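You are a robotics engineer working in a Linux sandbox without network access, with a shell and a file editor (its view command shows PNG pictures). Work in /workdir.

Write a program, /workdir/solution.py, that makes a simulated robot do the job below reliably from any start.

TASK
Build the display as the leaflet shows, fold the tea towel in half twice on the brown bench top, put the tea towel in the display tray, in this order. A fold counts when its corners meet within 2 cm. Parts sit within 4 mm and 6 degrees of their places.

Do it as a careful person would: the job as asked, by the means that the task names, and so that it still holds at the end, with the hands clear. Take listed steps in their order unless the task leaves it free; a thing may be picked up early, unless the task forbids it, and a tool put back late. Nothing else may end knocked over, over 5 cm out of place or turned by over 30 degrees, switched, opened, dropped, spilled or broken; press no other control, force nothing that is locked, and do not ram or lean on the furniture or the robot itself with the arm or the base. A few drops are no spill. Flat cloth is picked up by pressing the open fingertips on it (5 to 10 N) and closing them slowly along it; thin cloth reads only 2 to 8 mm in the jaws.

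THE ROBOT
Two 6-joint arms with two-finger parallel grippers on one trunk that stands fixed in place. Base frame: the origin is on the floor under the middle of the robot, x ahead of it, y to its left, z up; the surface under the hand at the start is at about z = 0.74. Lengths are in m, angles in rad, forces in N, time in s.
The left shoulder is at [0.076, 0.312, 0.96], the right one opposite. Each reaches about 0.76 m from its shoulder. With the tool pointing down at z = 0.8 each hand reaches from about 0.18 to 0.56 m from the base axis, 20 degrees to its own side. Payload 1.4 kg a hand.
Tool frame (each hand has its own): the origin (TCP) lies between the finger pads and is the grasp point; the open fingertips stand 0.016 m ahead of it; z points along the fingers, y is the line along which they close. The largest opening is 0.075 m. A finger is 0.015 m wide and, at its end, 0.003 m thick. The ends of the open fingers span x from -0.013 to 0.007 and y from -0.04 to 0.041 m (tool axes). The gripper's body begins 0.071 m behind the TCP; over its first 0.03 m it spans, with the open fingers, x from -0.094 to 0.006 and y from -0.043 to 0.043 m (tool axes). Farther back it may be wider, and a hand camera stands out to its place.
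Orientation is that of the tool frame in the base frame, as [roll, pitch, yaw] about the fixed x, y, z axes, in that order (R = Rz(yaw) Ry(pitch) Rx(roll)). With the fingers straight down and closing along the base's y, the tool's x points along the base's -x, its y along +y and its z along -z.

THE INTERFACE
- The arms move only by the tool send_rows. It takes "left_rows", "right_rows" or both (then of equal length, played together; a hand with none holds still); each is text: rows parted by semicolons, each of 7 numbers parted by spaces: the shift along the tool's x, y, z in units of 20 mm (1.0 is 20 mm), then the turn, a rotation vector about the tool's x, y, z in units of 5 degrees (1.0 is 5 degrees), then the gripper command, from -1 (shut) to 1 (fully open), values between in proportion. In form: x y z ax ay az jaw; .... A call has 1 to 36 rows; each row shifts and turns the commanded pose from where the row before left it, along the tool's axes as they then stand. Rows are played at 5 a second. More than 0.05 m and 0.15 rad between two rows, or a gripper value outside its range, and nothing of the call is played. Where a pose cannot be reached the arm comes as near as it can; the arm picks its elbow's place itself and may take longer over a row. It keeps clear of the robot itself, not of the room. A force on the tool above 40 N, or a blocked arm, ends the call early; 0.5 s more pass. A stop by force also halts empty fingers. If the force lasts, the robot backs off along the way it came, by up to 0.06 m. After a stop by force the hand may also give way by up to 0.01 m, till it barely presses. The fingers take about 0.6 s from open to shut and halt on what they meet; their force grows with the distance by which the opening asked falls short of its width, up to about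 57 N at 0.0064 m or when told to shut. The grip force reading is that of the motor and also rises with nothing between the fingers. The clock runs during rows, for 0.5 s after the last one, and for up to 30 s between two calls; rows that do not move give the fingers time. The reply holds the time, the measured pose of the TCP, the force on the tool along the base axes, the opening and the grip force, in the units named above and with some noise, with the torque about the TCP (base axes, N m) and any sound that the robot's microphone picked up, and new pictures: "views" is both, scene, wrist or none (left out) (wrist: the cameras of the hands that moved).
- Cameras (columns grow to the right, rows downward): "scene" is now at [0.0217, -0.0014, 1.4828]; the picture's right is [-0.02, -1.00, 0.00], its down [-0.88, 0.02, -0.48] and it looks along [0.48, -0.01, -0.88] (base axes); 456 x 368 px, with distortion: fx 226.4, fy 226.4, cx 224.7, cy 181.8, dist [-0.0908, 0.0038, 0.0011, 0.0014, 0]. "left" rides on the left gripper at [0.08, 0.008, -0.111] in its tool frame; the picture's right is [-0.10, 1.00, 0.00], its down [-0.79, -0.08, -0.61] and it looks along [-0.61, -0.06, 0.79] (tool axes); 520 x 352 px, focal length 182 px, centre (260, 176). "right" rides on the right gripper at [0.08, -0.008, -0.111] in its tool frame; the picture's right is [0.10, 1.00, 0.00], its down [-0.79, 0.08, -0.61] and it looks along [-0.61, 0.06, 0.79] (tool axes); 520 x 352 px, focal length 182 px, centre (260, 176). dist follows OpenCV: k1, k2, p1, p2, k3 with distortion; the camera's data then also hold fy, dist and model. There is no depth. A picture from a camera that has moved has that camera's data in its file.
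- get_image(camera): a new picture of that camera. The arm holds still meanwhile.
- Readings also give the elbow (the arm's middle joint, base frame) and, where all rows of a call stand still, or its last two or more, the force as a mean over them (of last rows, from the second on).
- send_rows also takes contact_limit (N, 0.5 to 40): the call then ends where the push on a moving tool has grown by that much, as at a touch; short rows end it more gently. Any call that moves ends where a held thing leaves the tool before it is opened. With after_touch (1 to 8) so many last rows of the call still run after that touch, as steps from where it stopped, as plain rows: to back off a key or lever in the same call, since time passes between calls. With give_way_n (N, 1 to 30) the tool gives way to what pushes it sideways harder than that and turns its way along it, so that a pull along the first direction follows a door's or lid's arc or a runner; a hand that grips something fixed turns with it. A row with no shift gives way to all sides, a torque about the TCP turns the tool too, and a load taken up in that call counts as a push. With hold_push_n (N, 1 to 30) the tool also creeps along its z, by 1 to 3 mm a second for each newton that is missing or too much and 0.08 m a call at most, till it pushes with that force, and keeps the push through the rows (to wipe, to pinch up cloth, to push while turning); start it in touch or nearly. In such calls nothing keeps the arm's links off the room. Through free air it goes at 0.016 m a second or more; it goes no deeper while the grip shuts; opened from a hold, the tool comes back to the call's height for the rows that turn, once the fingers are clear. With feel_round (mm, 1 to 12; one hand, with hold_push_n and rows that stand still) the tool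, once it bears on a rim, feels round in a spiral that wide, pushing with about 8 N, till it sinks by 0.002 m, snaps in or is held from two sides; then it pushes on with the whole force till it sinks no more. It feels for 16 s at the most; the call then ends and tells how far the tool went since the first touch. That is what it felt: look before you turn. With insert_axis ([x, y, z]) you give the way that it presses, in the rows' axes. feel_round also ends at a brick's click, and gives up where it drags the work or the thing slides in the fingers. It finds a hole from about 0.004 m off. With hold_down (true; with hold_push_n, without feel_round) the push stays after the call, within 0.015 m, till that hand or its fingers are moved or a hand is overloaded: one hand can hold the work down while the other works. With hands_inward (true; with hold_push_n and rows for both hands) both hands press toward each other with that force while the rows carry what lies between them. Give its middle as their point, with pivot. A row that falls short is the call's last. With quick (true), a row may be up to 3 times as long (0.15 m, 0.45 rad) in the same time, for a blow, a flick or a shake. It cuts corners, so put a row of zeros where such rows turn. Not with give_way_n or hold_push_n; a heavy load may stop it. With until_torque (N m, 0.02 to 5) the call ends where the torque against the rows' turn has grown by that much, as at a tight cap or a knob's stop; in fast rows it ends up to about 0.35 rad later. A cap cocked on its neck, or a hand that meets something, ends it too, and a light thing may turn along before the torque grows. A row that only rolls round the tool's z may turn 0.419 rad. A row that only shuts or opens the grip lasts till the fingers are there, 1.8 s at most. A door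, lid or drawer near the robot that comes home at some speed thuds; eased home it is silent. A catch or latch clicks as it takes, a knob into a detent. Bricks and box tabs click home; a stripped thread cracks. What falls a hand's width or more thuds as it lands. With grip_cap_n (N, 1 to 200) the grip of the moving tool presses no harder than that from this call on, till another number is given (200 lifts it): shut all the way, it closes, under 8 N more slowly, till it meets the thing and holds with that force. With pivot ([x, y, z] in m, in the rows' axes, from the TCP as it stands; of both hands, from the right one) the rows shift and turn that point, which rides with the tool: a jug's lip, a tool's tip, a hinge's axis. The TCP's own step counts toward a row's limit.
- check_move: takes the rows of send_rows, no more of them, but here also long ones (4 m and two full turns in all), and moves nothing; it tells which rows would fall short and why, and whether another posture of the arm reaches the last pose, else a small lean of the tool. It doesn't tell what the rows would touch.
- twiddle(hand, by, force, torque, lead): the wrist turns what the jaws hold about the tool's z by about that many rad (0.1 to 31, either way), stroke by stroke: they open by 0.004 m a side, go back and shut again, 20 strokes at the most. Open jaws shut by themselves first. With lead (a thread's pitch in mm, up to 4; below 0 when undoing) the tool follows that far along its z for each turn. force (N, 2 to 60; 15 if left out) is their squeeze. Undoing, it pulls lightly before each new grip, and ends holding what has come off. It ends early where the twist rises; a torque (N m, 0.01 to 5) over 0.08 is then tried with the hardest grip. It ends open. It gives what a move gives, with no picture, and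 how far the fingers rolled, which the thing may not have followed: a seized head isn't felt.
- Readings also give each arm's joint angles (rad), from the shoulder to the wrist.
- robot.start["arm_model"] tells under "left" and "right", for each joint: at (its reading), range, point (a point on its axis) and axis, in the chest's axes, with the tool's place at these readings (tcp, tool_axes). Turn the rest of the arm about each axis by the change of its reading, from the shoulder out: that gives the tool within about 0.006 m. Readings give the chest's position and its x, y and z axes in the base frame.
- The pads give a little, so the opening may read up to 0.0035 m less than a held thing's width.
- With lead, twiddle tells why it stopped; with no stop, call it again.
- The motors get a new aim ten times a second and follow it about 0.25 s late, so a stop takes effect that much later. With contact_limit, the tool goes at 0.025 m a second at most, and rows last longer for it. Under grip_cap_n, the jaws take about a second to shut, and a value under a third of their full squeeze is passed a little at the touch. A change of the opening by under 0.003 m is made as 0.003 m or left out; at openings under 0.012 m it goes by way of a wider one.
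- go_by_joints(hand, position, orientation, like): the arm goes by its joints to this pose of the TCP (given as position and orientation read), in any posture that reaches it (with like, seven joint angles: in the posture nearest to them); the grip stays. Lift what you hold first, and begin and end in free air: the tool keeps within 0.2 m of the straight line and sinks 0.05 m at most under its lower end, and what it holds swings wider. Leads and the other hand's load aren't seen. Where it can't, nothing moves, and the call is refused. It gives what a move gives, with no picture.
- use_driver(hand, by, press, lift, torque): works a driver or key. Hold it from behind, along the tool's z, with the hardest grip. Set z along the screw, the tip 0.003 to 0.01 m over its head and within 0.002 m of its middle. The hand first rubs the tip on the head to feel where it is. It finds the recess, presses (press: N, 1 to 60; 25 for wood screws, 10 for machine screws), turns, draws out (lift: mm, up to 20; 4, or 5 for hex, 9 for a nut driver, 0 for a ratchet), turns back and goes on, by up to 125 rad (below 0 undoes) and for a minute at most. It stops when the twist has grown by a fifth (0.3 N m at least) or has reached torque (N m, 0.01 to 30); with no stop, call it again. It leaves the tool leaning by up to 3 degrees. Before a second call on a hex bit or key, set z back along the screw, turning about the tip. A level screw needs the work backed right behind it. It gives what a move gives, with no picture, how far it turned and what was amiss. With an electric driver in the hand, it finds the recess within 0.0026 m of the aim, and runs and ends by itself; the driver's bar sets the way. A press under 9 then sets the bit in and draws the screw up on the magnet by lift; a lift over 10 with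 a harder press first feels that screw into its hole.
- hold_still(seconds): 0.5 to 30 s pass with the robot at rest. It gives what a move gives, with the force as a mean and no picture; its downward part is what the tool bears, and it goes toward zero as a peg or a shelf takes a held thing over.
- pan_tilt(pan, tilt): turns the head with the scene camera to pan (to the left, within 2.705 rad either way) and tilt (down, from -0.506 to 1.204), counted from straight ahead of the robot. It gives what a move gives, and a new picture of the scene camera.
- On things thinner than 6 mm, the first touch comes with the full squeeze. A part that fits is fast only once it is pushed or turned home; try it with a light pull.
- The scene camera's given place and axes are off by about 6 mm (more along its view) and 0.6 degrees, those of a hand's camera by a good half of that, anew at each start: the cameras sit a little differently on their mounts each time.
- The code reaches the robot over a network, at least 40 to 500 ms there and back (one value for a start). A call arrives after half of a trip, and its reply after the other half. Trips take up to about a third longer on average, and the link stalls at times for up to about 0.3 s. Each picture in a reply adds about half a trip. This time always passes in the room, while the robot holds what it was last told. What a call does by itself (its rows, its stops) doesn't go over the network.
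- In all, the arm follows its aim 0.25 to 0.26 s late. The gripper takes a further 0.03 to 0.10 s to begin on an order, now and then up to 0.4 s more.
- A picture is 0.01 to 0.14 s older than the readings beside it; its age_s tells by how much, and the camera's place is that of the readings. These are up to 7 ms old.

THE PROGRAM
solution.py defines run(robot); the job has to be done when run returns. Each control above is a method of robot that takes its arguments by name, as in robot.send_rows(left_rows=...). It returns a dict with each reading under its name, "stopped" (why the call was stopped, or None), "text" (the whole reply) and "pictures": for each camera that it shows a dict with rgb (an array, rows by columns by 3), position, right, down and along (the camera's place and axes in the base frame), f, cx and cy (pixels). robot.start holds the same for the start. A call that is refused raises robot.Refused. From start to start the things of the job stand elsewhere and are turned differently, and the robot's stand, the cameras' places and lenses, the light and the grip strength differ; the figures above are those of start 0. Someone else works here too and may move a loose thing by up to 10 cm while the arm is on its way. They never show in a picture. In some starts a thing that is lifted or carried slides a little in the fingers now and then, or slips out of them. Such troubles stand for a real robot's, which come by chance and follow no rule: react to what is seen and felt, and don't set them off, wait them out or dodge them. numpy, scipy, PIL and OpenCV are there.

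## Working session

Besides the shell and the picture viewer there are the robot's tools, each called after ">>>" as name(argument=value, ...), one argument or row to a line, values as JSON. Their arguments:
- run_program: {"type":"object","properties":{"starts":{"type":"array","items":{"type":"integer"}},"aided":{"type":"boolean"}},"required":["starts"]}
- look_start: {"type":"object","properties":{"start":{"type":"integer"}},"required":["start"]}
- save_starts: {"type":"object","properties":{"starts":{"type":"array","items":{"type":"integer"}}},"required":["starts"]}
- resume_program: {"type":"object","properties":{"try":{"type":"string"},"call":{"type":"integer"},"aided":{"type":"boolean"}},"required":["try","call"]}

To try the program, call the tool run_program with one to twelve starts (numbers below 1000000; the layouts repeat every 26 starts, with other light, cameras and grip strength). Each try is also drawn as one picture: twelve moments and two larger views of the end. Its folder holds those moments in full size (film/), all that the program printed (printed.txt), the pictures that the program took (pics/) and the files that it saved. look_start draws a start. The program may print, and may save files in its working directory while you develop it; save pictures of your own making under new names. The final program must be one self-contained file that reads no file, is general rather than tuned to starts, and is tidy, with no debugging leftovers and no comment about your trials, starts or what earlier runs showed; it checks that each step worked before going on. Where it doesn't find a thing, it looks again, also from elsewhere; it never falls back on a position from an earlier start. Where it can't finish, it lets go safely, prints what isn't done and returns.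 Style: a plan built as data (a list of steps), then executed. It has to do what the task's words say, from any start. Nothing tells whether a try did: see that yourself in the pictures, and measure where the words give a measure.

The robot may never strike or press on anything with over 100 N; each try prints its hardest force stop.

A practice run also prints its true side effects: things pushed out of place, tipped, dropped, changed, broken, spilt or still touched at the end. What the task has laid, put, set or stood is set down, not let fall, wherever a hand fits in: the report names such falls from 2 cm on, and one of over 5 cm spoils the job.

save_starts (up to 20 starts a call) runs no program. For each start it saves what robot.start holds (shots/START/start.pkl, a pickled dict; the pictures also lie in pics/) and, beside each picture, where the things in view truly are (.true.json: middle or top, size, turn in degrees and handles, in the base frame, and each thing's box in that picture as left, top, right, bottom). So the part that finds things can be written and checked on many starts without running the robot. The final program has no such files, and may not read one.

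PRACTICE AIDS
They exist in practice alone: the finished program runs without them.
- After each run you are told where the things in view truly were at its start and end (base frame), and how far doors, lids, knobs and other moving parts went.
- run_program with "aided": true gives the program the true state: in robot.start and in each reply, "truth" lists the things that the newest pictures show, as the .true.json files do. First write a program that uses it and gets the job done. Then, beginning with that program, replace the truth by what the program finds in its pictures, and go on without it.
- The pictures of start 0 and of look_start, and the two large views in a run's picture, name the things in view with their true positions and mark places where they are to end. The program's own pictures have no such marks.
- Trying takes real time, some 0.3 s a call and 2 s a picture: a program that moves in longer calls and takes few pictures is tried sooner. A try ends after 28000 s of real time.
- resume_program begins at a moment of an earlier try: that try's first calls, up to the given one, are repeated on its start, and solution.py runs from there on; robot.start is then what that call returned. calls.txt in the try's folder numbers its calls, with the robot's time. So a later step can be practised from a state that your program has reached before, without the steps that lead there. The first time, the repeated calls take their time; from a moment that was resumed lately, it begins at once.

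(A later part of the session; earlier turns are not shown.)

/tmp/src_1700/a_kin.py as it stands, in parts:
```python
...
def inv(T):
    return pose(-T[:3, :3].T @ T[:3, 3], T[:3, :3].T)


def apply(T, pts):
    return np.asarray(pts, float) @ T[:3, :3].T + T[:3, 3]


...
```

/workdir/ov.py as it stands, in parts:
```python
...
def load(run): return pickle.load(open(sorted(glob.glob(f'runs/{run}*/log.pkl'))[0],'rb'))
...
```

```bash
cd /workdir && python3 t95.py 049,050,051,052 | awk '{print $1,$2,$3,$4,$5,"w",$7,$8,"L",$11,$15,"R",$17,"spine",$23,"top",$25}' | sort -k7,7n
```

```text
050 186 W17 -7,-6 0,4 w 1.6 8.5 L 195 z2 R 10 spine 226 top 23
051 287 W19 -11,-1 -1,9 w 1.9 3.0 L 195 z1 R 1 spine 229 top 12
049 158 W19 -17,-2 -1,9 w 2.0 3.1 L 185 z2 R -4 spine 227 top 16
049 166 W22 -21,-9 -4,0 w 2.0 2.8 L 192 z3 R 7 spine 229 top 14
050 158 W13 -6,-6 -3,-1 w 2.0 6.5 L 188 z1 R -0 spine 227 top 13
050 207 W22 -8,3 -8,9 w 2.0 3.3 L 187 z-1 R 0 spine 226 top 18
051 268 W11 -7,-1 -8,-2 w 2.0 5.9 L 189 z-1 R -2 spine 229 top 16
051 272 W10 -8,-3 -1,-3 w 2.0 7.8 L 196 z-1 R -0 spine 229 top 14
051 311 W18 -15,3 -1,12 w 2.0 2.4 L 199 z-0 R 4 spine 226 top 13
052 263 W22 -17,-9 -4,-3 w 2.0 5.3 L 196 z-0 R 3 spine 229 top 11
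049 156 W20 -15,-3 -3,6 w 2.1 6.6 L 192 z3 R 4 spine 226 top 17
049 175 W18 -16,1 0,8 w 2.1 2.2 L 195 z2 R 2 spine 226 top 19
049 196 W25 -21,-7 1,9 w 2.1 3.4 L 191 z3 R 4 spine 227 top 18
050 156 W17 -5,-7 -4,-5 w 2.1 8.4 L 197 z2 R 8 spine 227 top 14
050 175 W19 -16,-3 -3,7 w 2.1 6.6 L 194 z2 R 5 spine 225 top 12
050 196 W20 -8,-4 -7,-3 w 2.1 3.2 L 191 z2 R 4 spine 227 top 14
051 279 W15 -12,-3 -1,7 w 2.1 2.4 L 197 z1 R 4 spine 227 top 17
052 279 W26 -19,-7 -2,10 w 2.1 2.8 L 198 z1 R 3 spine 226 top 20
049 161 W30 -19,4 7,28 w 2.2 2.2 L 180 z4 R -3 spine 223 top 21
049 168 W20 -19,0 0,9 w 2.2 2.2 L 180 z1 R -2 spine 227 top 16
049 189 W17 -12,-7 -4,-2 w 2.2 3.1 L 193 z-0 R 3 spine 226 top 12
049 202 W23 -23,-3 -3,9 w 2.2 5.4 L 186 z2 R 3 spine 226 top 13
050 161 W29 -8,-7 -4,-6 w 2.2 6.7 L 188 z3 R 3 spine 229 top 12
050 166 W10 -5,-2 -4,0 w 2.2 3.1 L 189 z4 R 6 spine 228 top 27
050 202 W15 -7,-9 -4,1 w 2.2 4.2 L 187 z2 R 6 spine 227 top 14
051 265 W32 -6,-1 -24,0 w 2.2 2.5 L 190 z1 R -6 spine 228 top 12
051 296 W22 -12,0 -5,12 w 2.3 2.3 L 191 z-1 R -2 spine 226 top 13
050 189 W25 -8,18 -11,13 w 3.1 2.2 L 188 z0 R -3 spine 226 top 18
052 268 W14 -7,-9 -4,-11 w 3.1 5.3 L 192 z-0 R -1 spine 227 top 16
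052 292 W39 -20,33 -12,15 w 4.5 5.4 L 190 z-0 R -4 spine 228 top 13
049 183 W17 -11,-3 -2,-2 w 5.1 5.9 L 190 z3 R 4 spine 229 top 14
050 183 W14 -11,-7 -1,6 w 5.1 2.7 L 186 z1 R -1 spine 228 top 15
052 308 W36 -3,35 6,32 w 5.2 2.6 L 190 z-0 R -6 spine 223 top 35
051 260 W17 -15,-8 -2,3 w 5.6 2.7 L 194 z2 R 2 spine 228 top 12
052 311 W27 -9,24 9,25 w 5.8 2.2 L 199 z-1 R 2 spine 227 top 17
052 296 W31 -18,22 6,27 w 6.8 2.1 L 190 z0 R -4 spine 226 top 18
052 272 W40 -6,37 8,35 w 7.0 2.4 L 180 z-0 R -16 spine 223 top 25
049 186 W37 -11,9 19,31 w 8.3 3.3 L 196 z1 R 11 spine 228 top 18
```

```bash
cd /workdir && ls exp /tmp/src_* -d; ls exp; cat src/c_solid.py | sed -n 60,109p; for d in runs/0[23][0-9]_* runs/04[0-3]*; do echo $(basename $d | cut -c1-3); done | uniq -c | tr '\n' ' '
```

```text
/tmp/src_0800
/tmp/src_0915
/tmp/src_1120
/tmp/src_1130
/tmp/src_1230
/tmp/src_1330
/tmp/src_1430
/tmp/src_1545
/tmp/src_1700
exp
cal.py
cal3.py
cloth1.py
dev.py
dev2.py
e1.py
e2.py
e3.py
e4.py
e5.py
e6.py
e7.py
e8.py
full.py
harness.py
ins.py
ins2.py
ins3.py
ins4.py
ins5.py
ins6.py
stiff.py
under.py
    A, B = ([(apply(T, s.middle), s.radius) for s, T in group] for group in (first, second))
    apart = np.linalg.norm(np.array([c for c, _ in A])[:, None] - np.array([c for c, _ in B]), axis=2)
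    apart -= np.array([r for _, r in A])[:, None] + np.array([r for _, r in B])
    least = enough
    for i, j in zip(*np.nonzero(apart < enough)):
        (a, Ta), (b, Tb) = first[i], second[j]
        D = inv(Tb) @ Ta
        if b.distance(apply(D, a.middle)) - a.radius < least:
            least = min(least, b.distance(apply(D, a.skin)).min(), a.distance(apply(inv(D), b.skin)).min())
    return least


def slide_path(start, goal, corners, outlines, margin):
    """Poses that slide a body with these corners toward a goal, swerving round others as seen from above."""
    ways, path, shift = np.array([rz(angle)[0] for angle in np.radians(np.arange(0, 360, 3))]), [start], np.zeros(3)
    for k, T in enumerate(line(start, goal, 0.012, 0.06) + [goal] * 20):
        shift *= max(0, 1 - 0.007 / (np.linalg.norm(shift) + 1e-9))
        for outline in outlines * 2:
            needs = (outline @ ways.T).max(0) - ((apply(T, corners) + shift) @ ways.T).min(0) + min(margin, 0.005 * k)
            shift += ways[needs.argmin()] * max(0, needs.min())
        if sum(gap(path[-1], shifted(T, shift))) > 0.003:
            path.append(shifted(T, shift))
    return path


FINGER = [slabs((-0.005, 0.005, 0, 0.003, 0.016), (-0.052, 0.005, 0, 0.014, -0.034), (-0.052, 0.005, 0, 0.022, -0.066)),
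          slabs((-0.052, -0.040, 0, 0.014, -0.034), (-0.094, -0.040, 0, 0.024, -0.052), (-0.094, 0.005, 0, 0.024, -0.069))]
FINGERS = {1: FINGER, -1: [Solid(s.corners * [1, -1, 1]) for s in FINGER]}
PALM = [slabs((-0.092, 0.002, -0.042, 0.042, -0.061), (-0.088, -0.004, -0.042, 0.042, -0.088)),
        slabs((-0.095, -0.060, -0.016, 0.016, -0.090), (-0.095, -0.060, -0.016, 0.016, -0.112)),
        rod([-0.044, 0, -0.088], [-0.044, 0, -0.200], 0.032, 10)]
LENS = {side: [rod([0.075, -0.008 * s, -0.105], [0.093, -0.008 * s, -0.128], 0.017, 6),
               rod([-0.02, 0, -0.125], [0.085, -0.008 * s, -0.118], 0.005, 4)] for side, s in SIDE.items()}
UPPER_ARM = rod([0, 0, -0.03], [0, 0, UPPER + 0.03], 0.05, 6)
FOREARM = rod([0, 0, -0.03], [0, 0, FORE + 0.03], 0.045, 6)
WRIST_MOTOR = slabs((-WRIST - 0.03, 0.032, -0.036, 0.036, 0.028), (-0.035, 0.032, -0.032, 0.032, 0.098))


def fingers(T, width):
    return [(s, T @ pose([0, sign * width / 2, 0])) for sign in FINGERS for s in FINGERS[sign]]


def hand_solids(side, T, width):
    return fingers(T, width) + placed(PALM + LENS[side], T)


def link_solids(side, q):
    shoulder, elbow, joint, centre, _ = links(side, q)
    wrist = pose(centre, rz(SIDE[side] * q[0]) @ ry(q[1] + q[2] + q[3] - np.pi / 2))
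    return [(WRIST_MOTOR, wrist), (FOREARM, frame_along(elbow, joint)), (UPPER_ARM, frame_along(shoulder, elbow))]
      1 020       4 021       4 022       3 023       4 024       1 025       4 026       1 027       1 028       8 029       6 030       8 031       8 032       8 033       6 034       8 035      12 036      10 037      12 038       1 039       1 040       1 041       1 042       1 043 
```

```bash
cd /workdir && for d in /tmp/src_*; do echo == $d; grep -n -A4 'class Stow\|class Carry\|def stow_towel\|def carry_towel' $d/o_towel.py 2>/dev/null | cut -c1-190 | head -14; done; cat exp/under.py | head -30; cat t66.py; cat dt2.sh
```

```text
== /tmp/src_0800
== /tmp/src_0915
== /tmp/src_1120
237:    def stow_towel(self):
238-        self.view_towel()
239-        self.locate(self.world.tray)
240-        self.lay(*self.best_of([(0, self.plan_lay, self.stow_lay(self.world.towel, self.world.tray.T))], "lay the towel in the tray"))
241-
== /tmp/src_1130
244:    def stow_towel(self):
245-        self.view_towel()
246-        self.locate(self.world.tray)
247-        self.lay(*self.best_of([(0, self.plan_lay, self.stow_lay(self.world.towel, self.world.tray.T))], "lay the towel in the tray"))
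248-
== /tmp/src_1230
286:    def stow_towel(self):
287-        self.view_towel()
288-        self.locate(self.world.tray)
289-        self.lay(*self.best_of([(0, self.plan_lay, self.stow_lay(self.world.towel, self.world.tray.T))], "lay the towel in the tray"))
290-
== /tmp/src_1330
304:    def stow_towel(self):
305-        self.view_towel()
306-        self.locate(self.world.tray)
307-        self.lay(*self.best_of([(0, self.plan_lay, self.stow_lay(self.world.towel, self.world.tray.T))], "lay the towel in the tray"))
308-
== /tmp/src_1430
86:class Stow(Lay):
87-    """Lifting the folded towel by its last crease, to lay it with its middle at a place."""
88-
89-    def __init__(self, towel, place, lean, inset):
90-        self.opening, self.force, self.pull, self.loose = PAR["carry"], PAR["force3"], PAR["pull3"], -1
--
335:    def stow_towel(self):
336-        self.view_towel()
337-        self.locate(self.world.tray)
338-        self.lay(*self.best_of(self.stows(self.world.tray.T), "lay the towel in the tray"))
339-
== /tmp/src_1545
81:class Stow(Lay):
82-    """Lifting the folded towel's last crease just over the tray's far wall, and drawing the towel in after it."""
83-
84-    def __init__(self, towel, tray, lean, inset):
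85-        self.opening, self.force, self.pull, self.loose = PAR["carry"], PAR["force3"], PAR["pull3"], 0
--
346:    def stow_towel(self):
347-        self.view_towel()
348-        self.locate(self.world.tray)
349-        self.lay(*self.best_of(self.stows(self.world.tray.T), "lay the towel in the tray"))
350-
== /tmp/src_1700
97:class Stow(Lay):
98-    """Lifting both ends of the folded towel's last crease just over the tray's far wall, and drawing it in."""
99-
100-    def __init__(self, towel, tray, lean):
101-        self.opening, self.force, self.pull, self.loose = PAR["carry"], PAR["force3"], PAR["pull3"], 0
--
385:    def stow_towel(self):
386-        self.view_towel()
387-        self.locate(self.world.tray)
388-        self.lay(*self.best_of(self.stows(self.world.tray.T), "lay the towel in the tray"))
389-
PAR.update(inset4=0.018,still=1.0,lead=1.5,force4=8.0,force5=6.0,tilt4=0.25,shift=0.0,top=1.45,mid=0.7,true=1,over=0.015,bulge=0.012)
def towel_truth():
    t=[t for t in DEV['spy'].truth if t['name']=='tea towel']
    return (np.array(t[0]['own_corners']),t[0]) if t else (None,None)
def snap(job,tag,F,cams=('left',)):
    for c in cams:
        job.world.picture(c);DEV['extra']=None;DEV['notes'].append((1,tag,F,F))
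def knead(job,side,place,width,force,lead):
    arm=job.arm[side]
    for _ in range(5):
        n=1+int(abs(arm.width-width)/PAR['pace'])
        widths=np.r_[[arm.width]*3,np.linspace(arm.width,width,n+1)[1:],[width]*2]
        push=[-UP*force*min(1,(k+1)/3)+lead*(k>=3) for k in range(len(widths))]
        jaws=[arm.jaw]*3+[jaw_for(w) for w in widths[3:]]
        if job.rig.track({side:[arm.pressing(place(w),apply(place(w),TIPS),f) for w,f in zip(widths,push)]},{side:jaws},free=False): return
        arm.jaw,arm.aim_known=jaw_for(arm.width-0.002),True
def underfold(job):
    job.view_towel();w=job.world;towel=w.towel;side='left';way=1;loose=-way;arm=job.arm[side]
    A=towel.T@pose([0,way*towel.size[1]/2,0],rz(way*np.pi/2))
    C,t=towel_truth();K=np.array(t['corners']);held=np.argsort(-C[:,1])[:2];low=np.argsort(C[:,1])[:2]
    cA=apply(inv(A),C[held]).mean(0);print(' A',(cA*1000).round(),(towel.size*1000).round(),end='')
    if PAR['true']: A=A@pose([cA[0],cA[1]-loose*0.078,0])
    L=0.46-PAR['inset4']
    def G(width,tilt=PAR['tilt4']): return pose([-PAR['inset4'],loose*(PAR['shift']+PAR['still']*(OPENING-width)/2),0],rz(0))@touch_pose(0,0,tilt)
    B=pose([max(0.27,w.front+0.03)+0.23,0.2,BENCH_Z])
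    job.rig.set_jaws({side:OPENING})
    job.go(side,shifted(A@G(OPENING),UP*0.05));snap(job,'hover',A)
    job.come_down({side:A@G(OPENING)});snap(job,'down',A)
    knead(job,side,lambda wd:A@G(wd),0.0,PAR['force4'],A[:3,1]*loose*PAR['lead']*PAR['still']);snap(job,'shut',A);print(' w%.1f'%(arm.width*1000),end='')
    at=lambda x,z,tilt,y=0:B@pose([x,y+loose*PAR['shift'],z],tool_axes(0,tilt))@pose(-TIPS)
from ov import *
# usage: t66.py RUN starts fold tags cam scale crop
run,starts,fold,tags,cam,scale=sys.argv[1:7];crop=list(map(int,sys.argv[7].split(','))) if len(sys.argv)>7 else None
os.environ['RAW']='1';ims=[];tags=tags.split(',')
for s in starts.split(','):
    L=load(run+'_start'+s);row=[]
    for tag in tags:
        if tag=='scene':
            last=[e['n'] for e in L if any(not isinstance(x,str) and x[0]==int(fold) for x in e['notes'])][-1]
            e=[e for e in L if e['cam']=='scene' and e['n']>last][0]
            im=draw(e,float(scale)*2,(140,110,320,290));im=cv2.resize(im,(row[0].shape[1],row[0].shape[0]));row.append(im);continue
        c=[e for e in L if e['cam'][0]==cam and any(not isinstance(x,str) and x[0]==int(fold) and str(x[1])==tag for x in e['notes'])]
        row.append(draw(c[-1],float(scale),crop) if c else row[-1]*0)
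    cv2.putText(row[0],s,(3,30),0,0.6,(0,0,255),2);ims+=row
cv2.imwrite('v/a.png',grid(ims,len(tags),1))
(OMP_NUM_THREADS=1 python3 t30.py $1 > /tmp/a.txt & OMP_NUM_THREADS=1 python3 t30.py $2 > /tmp/b.txt; wait); cat /tmp/a.txt /tmp/b.txt
```

```bash
cd /workdir && sed -n 86,104p /tmp/src_1430/o_towel.py; sed -n 81,100p /tmp/src_1545/o_towel.py; cat t30.py; for d in runs/048_*; do tail -c 330 $d/printed.txt | tr '\n' ' ' | cut -c1-250; echo; done | head -12
```

```text
class Stow(Lay):
    """Lifting the folded towel by its last crease, to lay it with its middle at a place."""

    def __init__(self, towel, place, lean, inset):
        self.opening, self.force, self.pull, self.loose = PAR["carry"], PAR["force3"], PAR["pull3"], -1
        self.depth, self.head = towel.size[1], self.opening - PAR["off"]
        super().__init__(towel, rz(np.pi / 2), place @ pose([self.depth / 2 - self.head, 0, 0]))
        self.crease, self.tail = self.crease @ pose([self.depth / 2 + PAR["off"], 0, 0]), self.depth - self.head
        self.insets, self.tilts = {-1: PAR["loose3"], 1: inset}, {-1: 0.45, 1: 0.0}
        self.lean, self.swing, self.sweep, self.clear, self.release = lean, lean, PAR["sweep3"], 0.05, PAR["release"]
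        self.guided = PAR["guided"]

    def tool(self, S, G):
        """On the way to the tray, the right hand tilts its camera away from the display."""
        share = np.clip((S - self.crease)[1, 3] / (self.goal - self.crease)[1, 3] * 1.4 - 0.2, 0, 1) * (G[1, 3] > 0)
        return S @ G @ pose(TIPS, ry(PAR["dodge"] * share)) @ pose(-TIPS)

    def jaws_at(self, width):
        """One finger stands still on the bench while the other one draws the plies against it."""
class Stow(Lay):
    """Lifting the folded towel's last crease just over the tray's far wall, and drawing the towel in after it."""

    def __init__(self, towel, tray, lean, inset):
        self.opening, self.force, self.pull, self.loose = PAR["carry"], PAR["force3"], PAR["pull3"], 0
        self.depth, self.head = towel.size[1], self.opening - PAR["off"]
        x = 0.004 + self.depth / 2 - self.head
        super().__init__(towel, rz(np.pi / 2), tray @ pose([x, -0.018, 0.005]))
        self.crease = self.crease @ pose([self.depth / 2 - self.head, 0, 0])
        self.insets, self.tilts = {-1: PAR["inset3"], 1: inset}, {-1: 0.0, 1: 0.0}
        self.lean, self.swing, self.lift, self.release, self.gain = lean, lean, PAR["lift"], PAR["release"], PAR["gain"]
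        self.landing = [(-0.12 - x, self.lift - 0.005), (-0.08 - x, self.lift - 0.005), (-0.02, 0.022)]

    def jaws_at(self, width):
        """One finger holds the plies down while the other one pushes the crease up against it."""
        roll = np.arcsin(PAR["stack"] / max(width, PAR["stack"] / np.sin(PAR["roll"])))
        return self.crease @ pose(R=ry(roll)) @ pose([width / 2, 0, 0])

    def mark(self, world, view, y):
        """How far along x the towel's side lies from where it was thought to be at y."""
from dry import *
import dry as D,os
World.find_towel=lambda w,v:True;World.towel_moved=lambda *a:False
Outline.bulge=lambda s,k:-k;World.stripe=lambda *a:None;Job.edge_miss=lambda *a:0.0;Stow.mark=lambda *a:0.0;Job.strip=lambda *a:np.tile(np.sin(np.arange(401)/20),(9,1))
desc=lambda p:' '.join('%s%.0f'%(h[0],np.degrees(np.arcsin(np.clip(G[2,0],-1,1)))*-1) for h,G in p.items())
def lay(job,L,p):
    job.folds=job.folds
    g=L.goal;D.F.notes.append('%s %.0f '%(g[:2,3].round(2),np.degrees(heading_of(-g[:3,0])))+desc(p)+' L%.1f s%.0f'%(L.lean,1000*getattr(L,'sweep',0))+('' if job.care==1 else '!'))
    D.F.grip.update(left=0,right=0)
wrapm(Job,'lay',lambda j,*a:D.F.grip.update(left=.002,right=.002),lay)
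b=Job.best_of
def best(job,o,what):
    r=b(job,o,what);D.F.last=r
    if 'beside' in what: D.F.notes.append('%s %.0f'%(r[0][:2,3].round(2),np.degrees(heading_of(-r[0][:3,0])))+('' if job.care==1 else '!'))
    if 'turn' in what or 'room' in what:
        path,G=r[-1];oh=[100*(job.world.front-Outline(T,job.world.towel.size).corners[:,0].min()) for T in path]
        D.F.notes.append(' '.join('%s%.0f'%(h[0],np.degrees(np.arccos(-G[2,2]))) for h,G in G.items())+'%s %.0f oh%.0f/%.0f j%.0f'%(path[-1][:2,3].round(2),np.degrees(heading_of(path[-1][:3,0])),max(oh),oh[-1],1000*max(gap(a,b)[0] for a,b in zip(path,path[1:])))+('' if job.care==1 else '!'))
    return r
Job.best_of=best
def plan(job):
    job.world.stripes=np.ones(2);w=job.world;w.tray.put(None,job.building_place(),STANDING,STANDING)
    for name,f,*a in make_plan(job):
        if name.startswith('fit'): a[0].put(a[1].host,a[1].T,SEATED,SEATED)
    return make_plan(job)[11:int(os.environ.get("LAST",21))+1]
D.make_plan=plan;PAR.update(eval("dict(%s)"%os.environ.get("P","")))
if __name__=='__main__':
  for n in map(int,sys.argv[1:]): dry(n,0,0)
', 1, 3, 4, 5, 'open')}  front 0.246 a -17 -2 w 2.4 2.1  103 F1 W7 1,0 -3,2 t18 0.53  a 4 5 m2 w 2.1 3.2  152 F2 W32 -27,-8 1,9 -26,-15 2,3 t38 0.27 0321   168 P W30 -28,-9 0,8 -25,-14 3,3 t31 0.27  a -8 -2 [210 left] [211 left] w 3.2 2.8  238 S W12 

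pen')}  front 0.246 a -15 3 w 2.7 2.4  128 F1 W25 1,14 -21,12 t41 0.52  a 4 -0 m-1 [160 left] [163 left] w 2.0 1.7  178 F2 W37 1,12 6,36 -16,-18 -11,5 t41 0.27 0231   192 P W36 2,12 8,34 -18,-16 -12,5 t45 0.27  a 3 -4 [264 left] w 3.4 2.0  291 S W35 

'open')}  front 0.243 a -15 -0 w 2.6 2.2  115 F1 W21 0,5 -20,-6 t26 0.5  a 3 1 m0 [148 left] [150 left] w 1.9 2.2  166 F2 W31 -17,7 6,27 -21,-21 2,-1 t39 0.27 0321   182 P W28 -18,8 4,25 -19,-18 3,-1 t39 0.27  a -10 -2 [225 left] w 3.3 3.0  251 S W27

t', 1, 3, 4, 5, 'open')}  front 0.191 a -17 -7 w 2.2 2.2  115 F1 W9 9,0 -3,1 t16 0.53  a 9 4 m1 w 2.0 2.8  164 F2 W18 -17,-8 -1,0 -14,-6 2,2 t30 0.27 0321   180 P W19 -16,-11 -3,-1 -12,-8 1,2 t27 0.27  a 0 -3 [221 left] [223 left] w 2.8 3.1  249 S W1

hut', 1, 3, 4, 5, 'open')}  front 0.191 a -22 -4 w 2.2 2.2  114 F1 W7 1,2 -4,1 t18 0.52  a 0 5 m0 w 2.2 2.9  163 F2 W25 -14,-2 2,12 -16,-17 0,-2 t29 0.27 0321   179 P W20 -14,-3 -1,7 -12,-12 1,-2 t29 0.27  a -4 -0 [235 left] w 3.2 2.9  261 S W16 1,-5

'open')}  front 0.237 a -18 -4 w 2.2 2.2  100 F1 W7 4,-2 -3,-2 t16 0.52  a 2 3 m-2 [134 left] w 1.9 2.1  150 F2 W19 -19,1 -4,9 -14,-6 1,2 t37 0.28 0321   166 P W19 -19,0 -6,9 -12,-8 1,1 t30 0.28  a -13 2 [223 left] [225 left] w 3.0 2.9  251 S W21 -11
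```

```bash
cd /workdir && for d in runs/048_*; do echo $(basename $d | cut -c10-) $(tr '\n' ' ' < $d/printed.txt | grep -o ' P W.*' | sed 's/calls.*//' | cut -c1-230); done; head -c 300 runs/048_start156/printed.txt;  head -c 300 runs/048_start183/printed.txt; grep -n "^PAR" -A4 /tmp/src_1545/o_towel.py
```

```text
156 P W30 -28,-9 0,8 -25,-14 3,3 t31 0.27 a -8 -2 [210 left] [211 left] w 3.2 2.8 238 S W12 -3,-8 -5,0 -4,-5 -6,3 t32 0.27 in tray [28. 27.]
158 P W36 2,12 8,34 -18,-16 -12,5 t45 0.27 a 3 -4 [264 left] w 3.4 2.0 291 S W35 15,24 9,32 -6,0 -12,7 t50 0.29 in tray [21. 14.]
161 P W28 -18,8 4,25 -19,-18 3,-1 t39 0.27 a -10 -2 [225 left] w 3.3 3.0 251 S W27 -3,8 16,21 2,-7 21,5 t48 0.26 in tray [31. 31.]
166 P W19 -16,-11 -3,-1 -12,-8 1,2 t27 0.27 a 0 -3 [221 left] [223 left] w 2.8 3.1 249 S W14 4,-9 -3,-7 1,2 -6,4 t38 0.25 in tray [26. 16.]
168 P W20 -14,-3 -1,7 -12,-12 1,-2 t29 0.27 a -4 -0 [235 left] w 3.2 2.9 261 S W16 1,-5 -10,-7 1,-2 -10,-4 t47 0.22 in tray [-57. 35.]
175 P W19 -19,0 -6,9 -12,-8 1,1 t30 0.28 a -13 2 [223 left] [225 left] w 3.0 2.9 251 S W21 -11,-2 -16,7 4,-12 -1,-3 t32 0.27 in tray [16. 25.]
183 P W20 -14,-10 -4,-8 -9,-7 1,-5 t39 0.27 a -4 -11 [265 left] w 2.2 3.2 291 S W21 -14,-10 -3,-4 -9,-13 2,-7 t38 0.25 in tray [25. 27.]
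186
189 P W15 -15,-4 0,5 -13,2 2,11 t39 0.27 a -7 -3 [224 left] [226 left] w 2.9 2.6 252 S W13 -5,-1 2,2 -5,7 2,10 t61 0.23 in tray [-81. 15.]
196 P W30 -27,-12 -4,8 -20,-21 3,0 t26 0.28 a -5 -1 w 3.4 3.6 256 S W49 -38,-11 4,18 -38,-29 4,0 t37 0.25 in tray [29. 24.]
202 P W35 -14,10 7,34 -17,-15 4,8 t34 0.27 a - -13 17 the fingers have not caught the towel a - - w 3.2 4.0 279 S W31 1,12 -2,30 12,-3 9,13 t44 0.26 in tray [18. 27.]
207 P W24 -20,-4 0,8 -19,-11 1,1 t29 0.27 a -2 -5 w 3.0 3.0 233 S W24 -21,-10 -9,3 -14,-8 -2,5 t44 0.26 in tray [22. 34.]
{'watch': (2,), 'tags': ('down', 'shut', 1, 3, 4, 5, 'open')}
 front 0.246 a -17 -2 w 2.4 2.1  103 F1 W7 1,0 -3,2 t18 0.53
 a 4 5 m2 w 2.1 3.2  152 F2 W32 -27,-8 1,9 -26,-15 2,3 t38 0.27 0321
  168 P W30 -28,-9 0,8 -25,-14 3,3 t31 0.27
 a -8 -2 [210 left] [211 left] w 3.2 2.8  238 S W12 -3,-8 -5,0 -{'watch': (2,), 'tags': ('down', 'shut', 1, 3, 4, 5, 'open')}
 front 0.291 a -2 14 w 2.2 2.2  124 F1 W7 6,-2 5,0 t16 0.52
 a 6 5 m1 [157 left] [159 left] [161 left] w 3.5 4.0  176 F2 W21 -14,-8 -5,-9 -9,-6 0,-7 t38 0.27 0321
  192 P W20 -14,-10 -4,-8 -9,-7 1,-5 t39 0.27
 a -4 -11 [265 left] w 2.2 3.4:PAR = dict(opening=0.052, force=8.0, lean=0.6, sweep=0.125, inset=0.014, off=0.01, drag=5.0, pull=0.002, carry=0.048, loose=0.005, spine=0.02,
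5-           force2=8.0, opening2=0.052, pace=0.006, clear=0.04, swing=0.6, spot=(0.11, 0.11), spot2=(0.11, 0.06), pull2=0.002, tilt=0.45,
6-           stack=0.001, roll=0.2, force3=10.0, stroke=0.03, light=3.0, release=0.035, inset3=0.03, pull3=0.002,
7-           skew=-0.01, skew2=0.038, shift=0.0015, shift2=0.0, hand=1, gain=0.8, lift=0.048, gap=0.035)
8-TILTS = (0, -0.2, 0.15, -0.4, 0.3, 0.45, 0.58, 0.68, 0.75)
```

```bash
cd /workdir && cat > t97.py <<'E'
from ov import *
# offsets at each watched tag of a fold, in the goal frame (x toward the robot)
for d in sorted(glob.glob('runs/%s_start*'%sys.argv[1])):
    try: L=pickle.load(open(d+'/log.pkl','rb'))
    except: continue
    out=[];fold=int(sys.argv[2]);last=None
    for e in L:
        nt=[x for x in e['notes'] if not isinstance(x,str) and x[0]==fold]
        t=[t for t in e['truth'] or [] if t['name']=='tea towel']
        if not t or not nt or e['cam']!='left': continue
        tag,G=nt[0][1],nt[0][3]
        if str(tag) not in sys.argv[3].split(','): continue
        C=apply(inv(G),np.array(t[0]['own_corners']))*1000
        f=lambda a,b:'%d,%d'%tuple((C[a]-C[b])[:2])
        out.append('%s: %s %s'%(tag,f(0,3),f(1,2))+(' '+f(3,2) if fold else '')+' x%d z%d'%(C[:,0].mean(),C[:,2].mean()))
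    if out: print(d[-3:],' | '.join(out))
E
for r in 044 045 046 049 050 051; do head -c 150 runs/${r}_*/printed.txt | grep -o "'watch.*" | head -1; done; python3 t97.py 046 1 1,2,3,4,5,6,open | head -8;  python3 t97.py 050 1 1,2,3,4,5,6,open
```

```text
'watch': (2,)}
'watch': (0, 1, 2)}
'watch': (1, 2), 'carry': 0.05}
156 2: 2,-2 -8,-2 38,7 x-271 z40 | 4: 15,1 -2,-1 2,3 x-169 z1 | 6: 10,3 0,-2 1,3 x-133 z3 | open: 10,3 0,-2 1,3 x-133 z3
158 2: 2,-5 -8,-1 20,13 x-274 z41 | 4: 24,2 -2,0 2,10 x-163 z2 | 6: 19,5 0,0 1,10 x-127 z3 | open: 20,5 -1,0 0,10 x-127 z3
161 2: 13,11 -12,12 5,9 x-270 z36 | 4: 12,13 2,12 1,7 x-168 z2 | 6: 12,13 4,12 1,7 x-132 z4 | open: 12,13 4,12 1,7 x-133 z4
164 2: 0,1 -13,3 34,11 x-256 z37 | 4: 15,4 1,5 4,10 x-165 z2 | 6: 12,6 3,3 4,8 x-128 z4 | open: 11,6 3,3 4,8 x-129 z3
168 2: 2,-2 -9,0 14,11 x-263 z32 | 4: 15,5 0,1 1,0 x-165 z2 | 6: 15,4 1,0 -1,5 x-128 z3 | open: 15,4 1,1 -1,5 x-128 z3
175 2: 2,1 -10,-2 34,10 x-260 z46 | 4: 15,4 -3,-2 2,6 x-170 z2 | 6: 11,6 -1,-2 1,5 x-135 z3 | open: 11,6 -1,-2 1,5 x-135 z3
183 2: -3,13 -22,-7 9,18 x-239 z36 | 4: 50,14 -23,-18 -2,9 x-165 z3 | 6: 40,20 -21,-19 -2,10 x-129 z3 | open: 40,20 -21,-19 -2,10 x-129 z3
186 2: 3,-3 -14,-7 16,30 x-255 z43 | 4: 9,0 -1,-7 2,23 x-163 z3 | 6: 8,0 1,-7 2,24 x-127 z4 | open: 8,0 1,-7 2,24 x-127 z4
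156 2: 7,3 -18,6 14,14 x-271 z36 | 4: 6,6 4,5 -1,9 x-178 z3 | open: 6,5 5,4 -1,10 x-137 z4
158 2: 4,4 -11,2 23,10 x-265 z46 | 4: 8,6 2,2 2,5 x-167 z2 | open: 6,6 3,2 1,5 x-135 z3
161 2: 3,2 -7,4 44,25 x-276 z43 | 4: 11,4 3,6 -2,24 x-175 z3 | open: 9,5 5,5 -2,22 x-134 z4
166 2: 2,-4 -8,-4 36,4 x-239 z44 | 4: 3,0 0,-1 -2,-4 x-177 z3 | open: 5,0 3,-1 0,-2 x-133 z4
175 2: 2,-2 -6,-8 36,3 x-275 z44 | 4: 21,2 2,-6 0,1 x-176 z3 | open: 16,3 3,-7 -1,0 x-139 z4
183 2: 0,-2 -9,-6 48,2 x-261 z44 | 4: 12,3 -3,-6 -6,-6 x-175 z3 | open: 12,4 0,-6 -5,-3 x-133 z4
186 2: 6,0 -17,2 15,16 x-251 z29 | 4: 7,5 -1,-3 -3,5 x-177 z3 | open: 8,4 0,-3 -3,3 x-130 z4
189 2: 13,-28 -15,-17 27,1 x-255 z39 | 4: 19,-22 1,-17 0,4 x-179 z3 | open: 3,-19 6,-17 -3,3 x-134 z4
196 2: 3,1 -7,4 31,15 x-263 z40 | 4: 7,3 5,4 0,14 x-181 z3 | open: 8,4 7,3 1,14 x-133 z4
202 2: 5,1 -7,-3 43,3 x-238 z42 | 4: 8,7 0,-1 7,0 x-171 z2 | open: 9,6 3,-1 4,0 x-133 z4
207 2: 9,-6 -7,-11 26,12 x-278 z38 | 4: 7,-5 3,-11 3,9 x-178 z2 | open: 7,-4 5,-11 1,8 x-134 z4
```

```bash
cd /workdir && ls runs/049_start156 | head -20; grep -h -A4 '^PAR' runs/049_start156/*.py 2>/dev/null | head; head -1 runs/049_start156/printed.txt; head -1 runs/049_start183/printed.txt; cat t90.py; python3 t97.py 049 2 down,shut,0,1,2,3,4,5,open | cut -c1-330
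```

```text
calls.txt
film
film.png
log.pkl
pics
printed.txt
solution.py
state_0.pkl
state_115.pkl
state_128.pkl
state_16.pkl
state_173.pkl
state_186.pkl
state_190.pkl
state_207.pkl
state_240.pkl
state_26.pkl
state_27.pkl
state_39.pkl
state_5.pkl
PAR = dict(opening=0.052, force=8.0, lean=0.6, sweep=0.125, inset=0.014, off=0.01, drag=5.0, pull=0.002, carry=0.048, loose=0.005, spine=0.02,
           force2=8.0, opening2=0.052, pace=0.006, clear=0.04, swing=0.6, spot=(0.11, 0.11), spot2=(0.11, 0.06), pull2=0.002, tilt=0.45,
           stack=0.001, roll=0.15, force3=10.0, stroke=0.03, light=3.0, release=0.024, head=0.018, pull3=0.007,
           skew=0.01, skew2=0.038, shift=0.0015, shift2=0.0, hand=1, gain=0.8, lift=0.062, gap=0.03)
TILTS = (0, -0.2, 0.15, -0.4, 0.3, 0.45, 0.58, 0.68, 0.75)
 a -15 -7 s2,-3/3,-2 s5,-6/6,-6 s8,-8/8,-8 w 2.4 4.6 L0.6 s125  115 F1 W7 3,0 -5,1 t18 0.52
 a 2 7 s3,-2/3,-3 s6,-6/7,-6 s8,-8/9,-8 w 2.2 2.2 L0.6 s125  134 F1 W7 3,-1 -1,3 t16 0.52
from ov import *
# last scene pictures: t90.py RUN starts which(-1 = last) 
os.environ['RAW']='1';ims=[]
for s in sys.argv[2].split(','):
    L=load(sys.argv[1]+'_start'+s);e=[e for e in L if e['cam']=='scene'][-1];v=view_of(e)
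    t=[t for t in e['truth'] if t['name']=='tea towel'][0]
    c=np.array(t['centre']);g=np.stack(np.meshgrid(np.linspace(.2,-.2,400),np.linspace(.13,-.13,260)),-1)[...,::-1]
    P=np.concatenate([g+c[:2],np.full(g.shape[:2]+(1,),0.752)],-1)
    im=np.ascontiguousarray(sample(v.rgb,v.project(P))[...,::-1].astype(np.uint8))
    for k,p in enumerate(t['own_corners']): cv2.putText(im,str(k),(int(200-(p[1]-c[1])*1000)-4,int(130-(p[0]-c[0])*1000)+4),0,.4,(0,0,255),1)
    cv2.putText(im,s,(3,14),0,.5,(0,0,255),1);ims.append(im)
cv2.imwrite('v/a.png',grid(ims,3,1))
```

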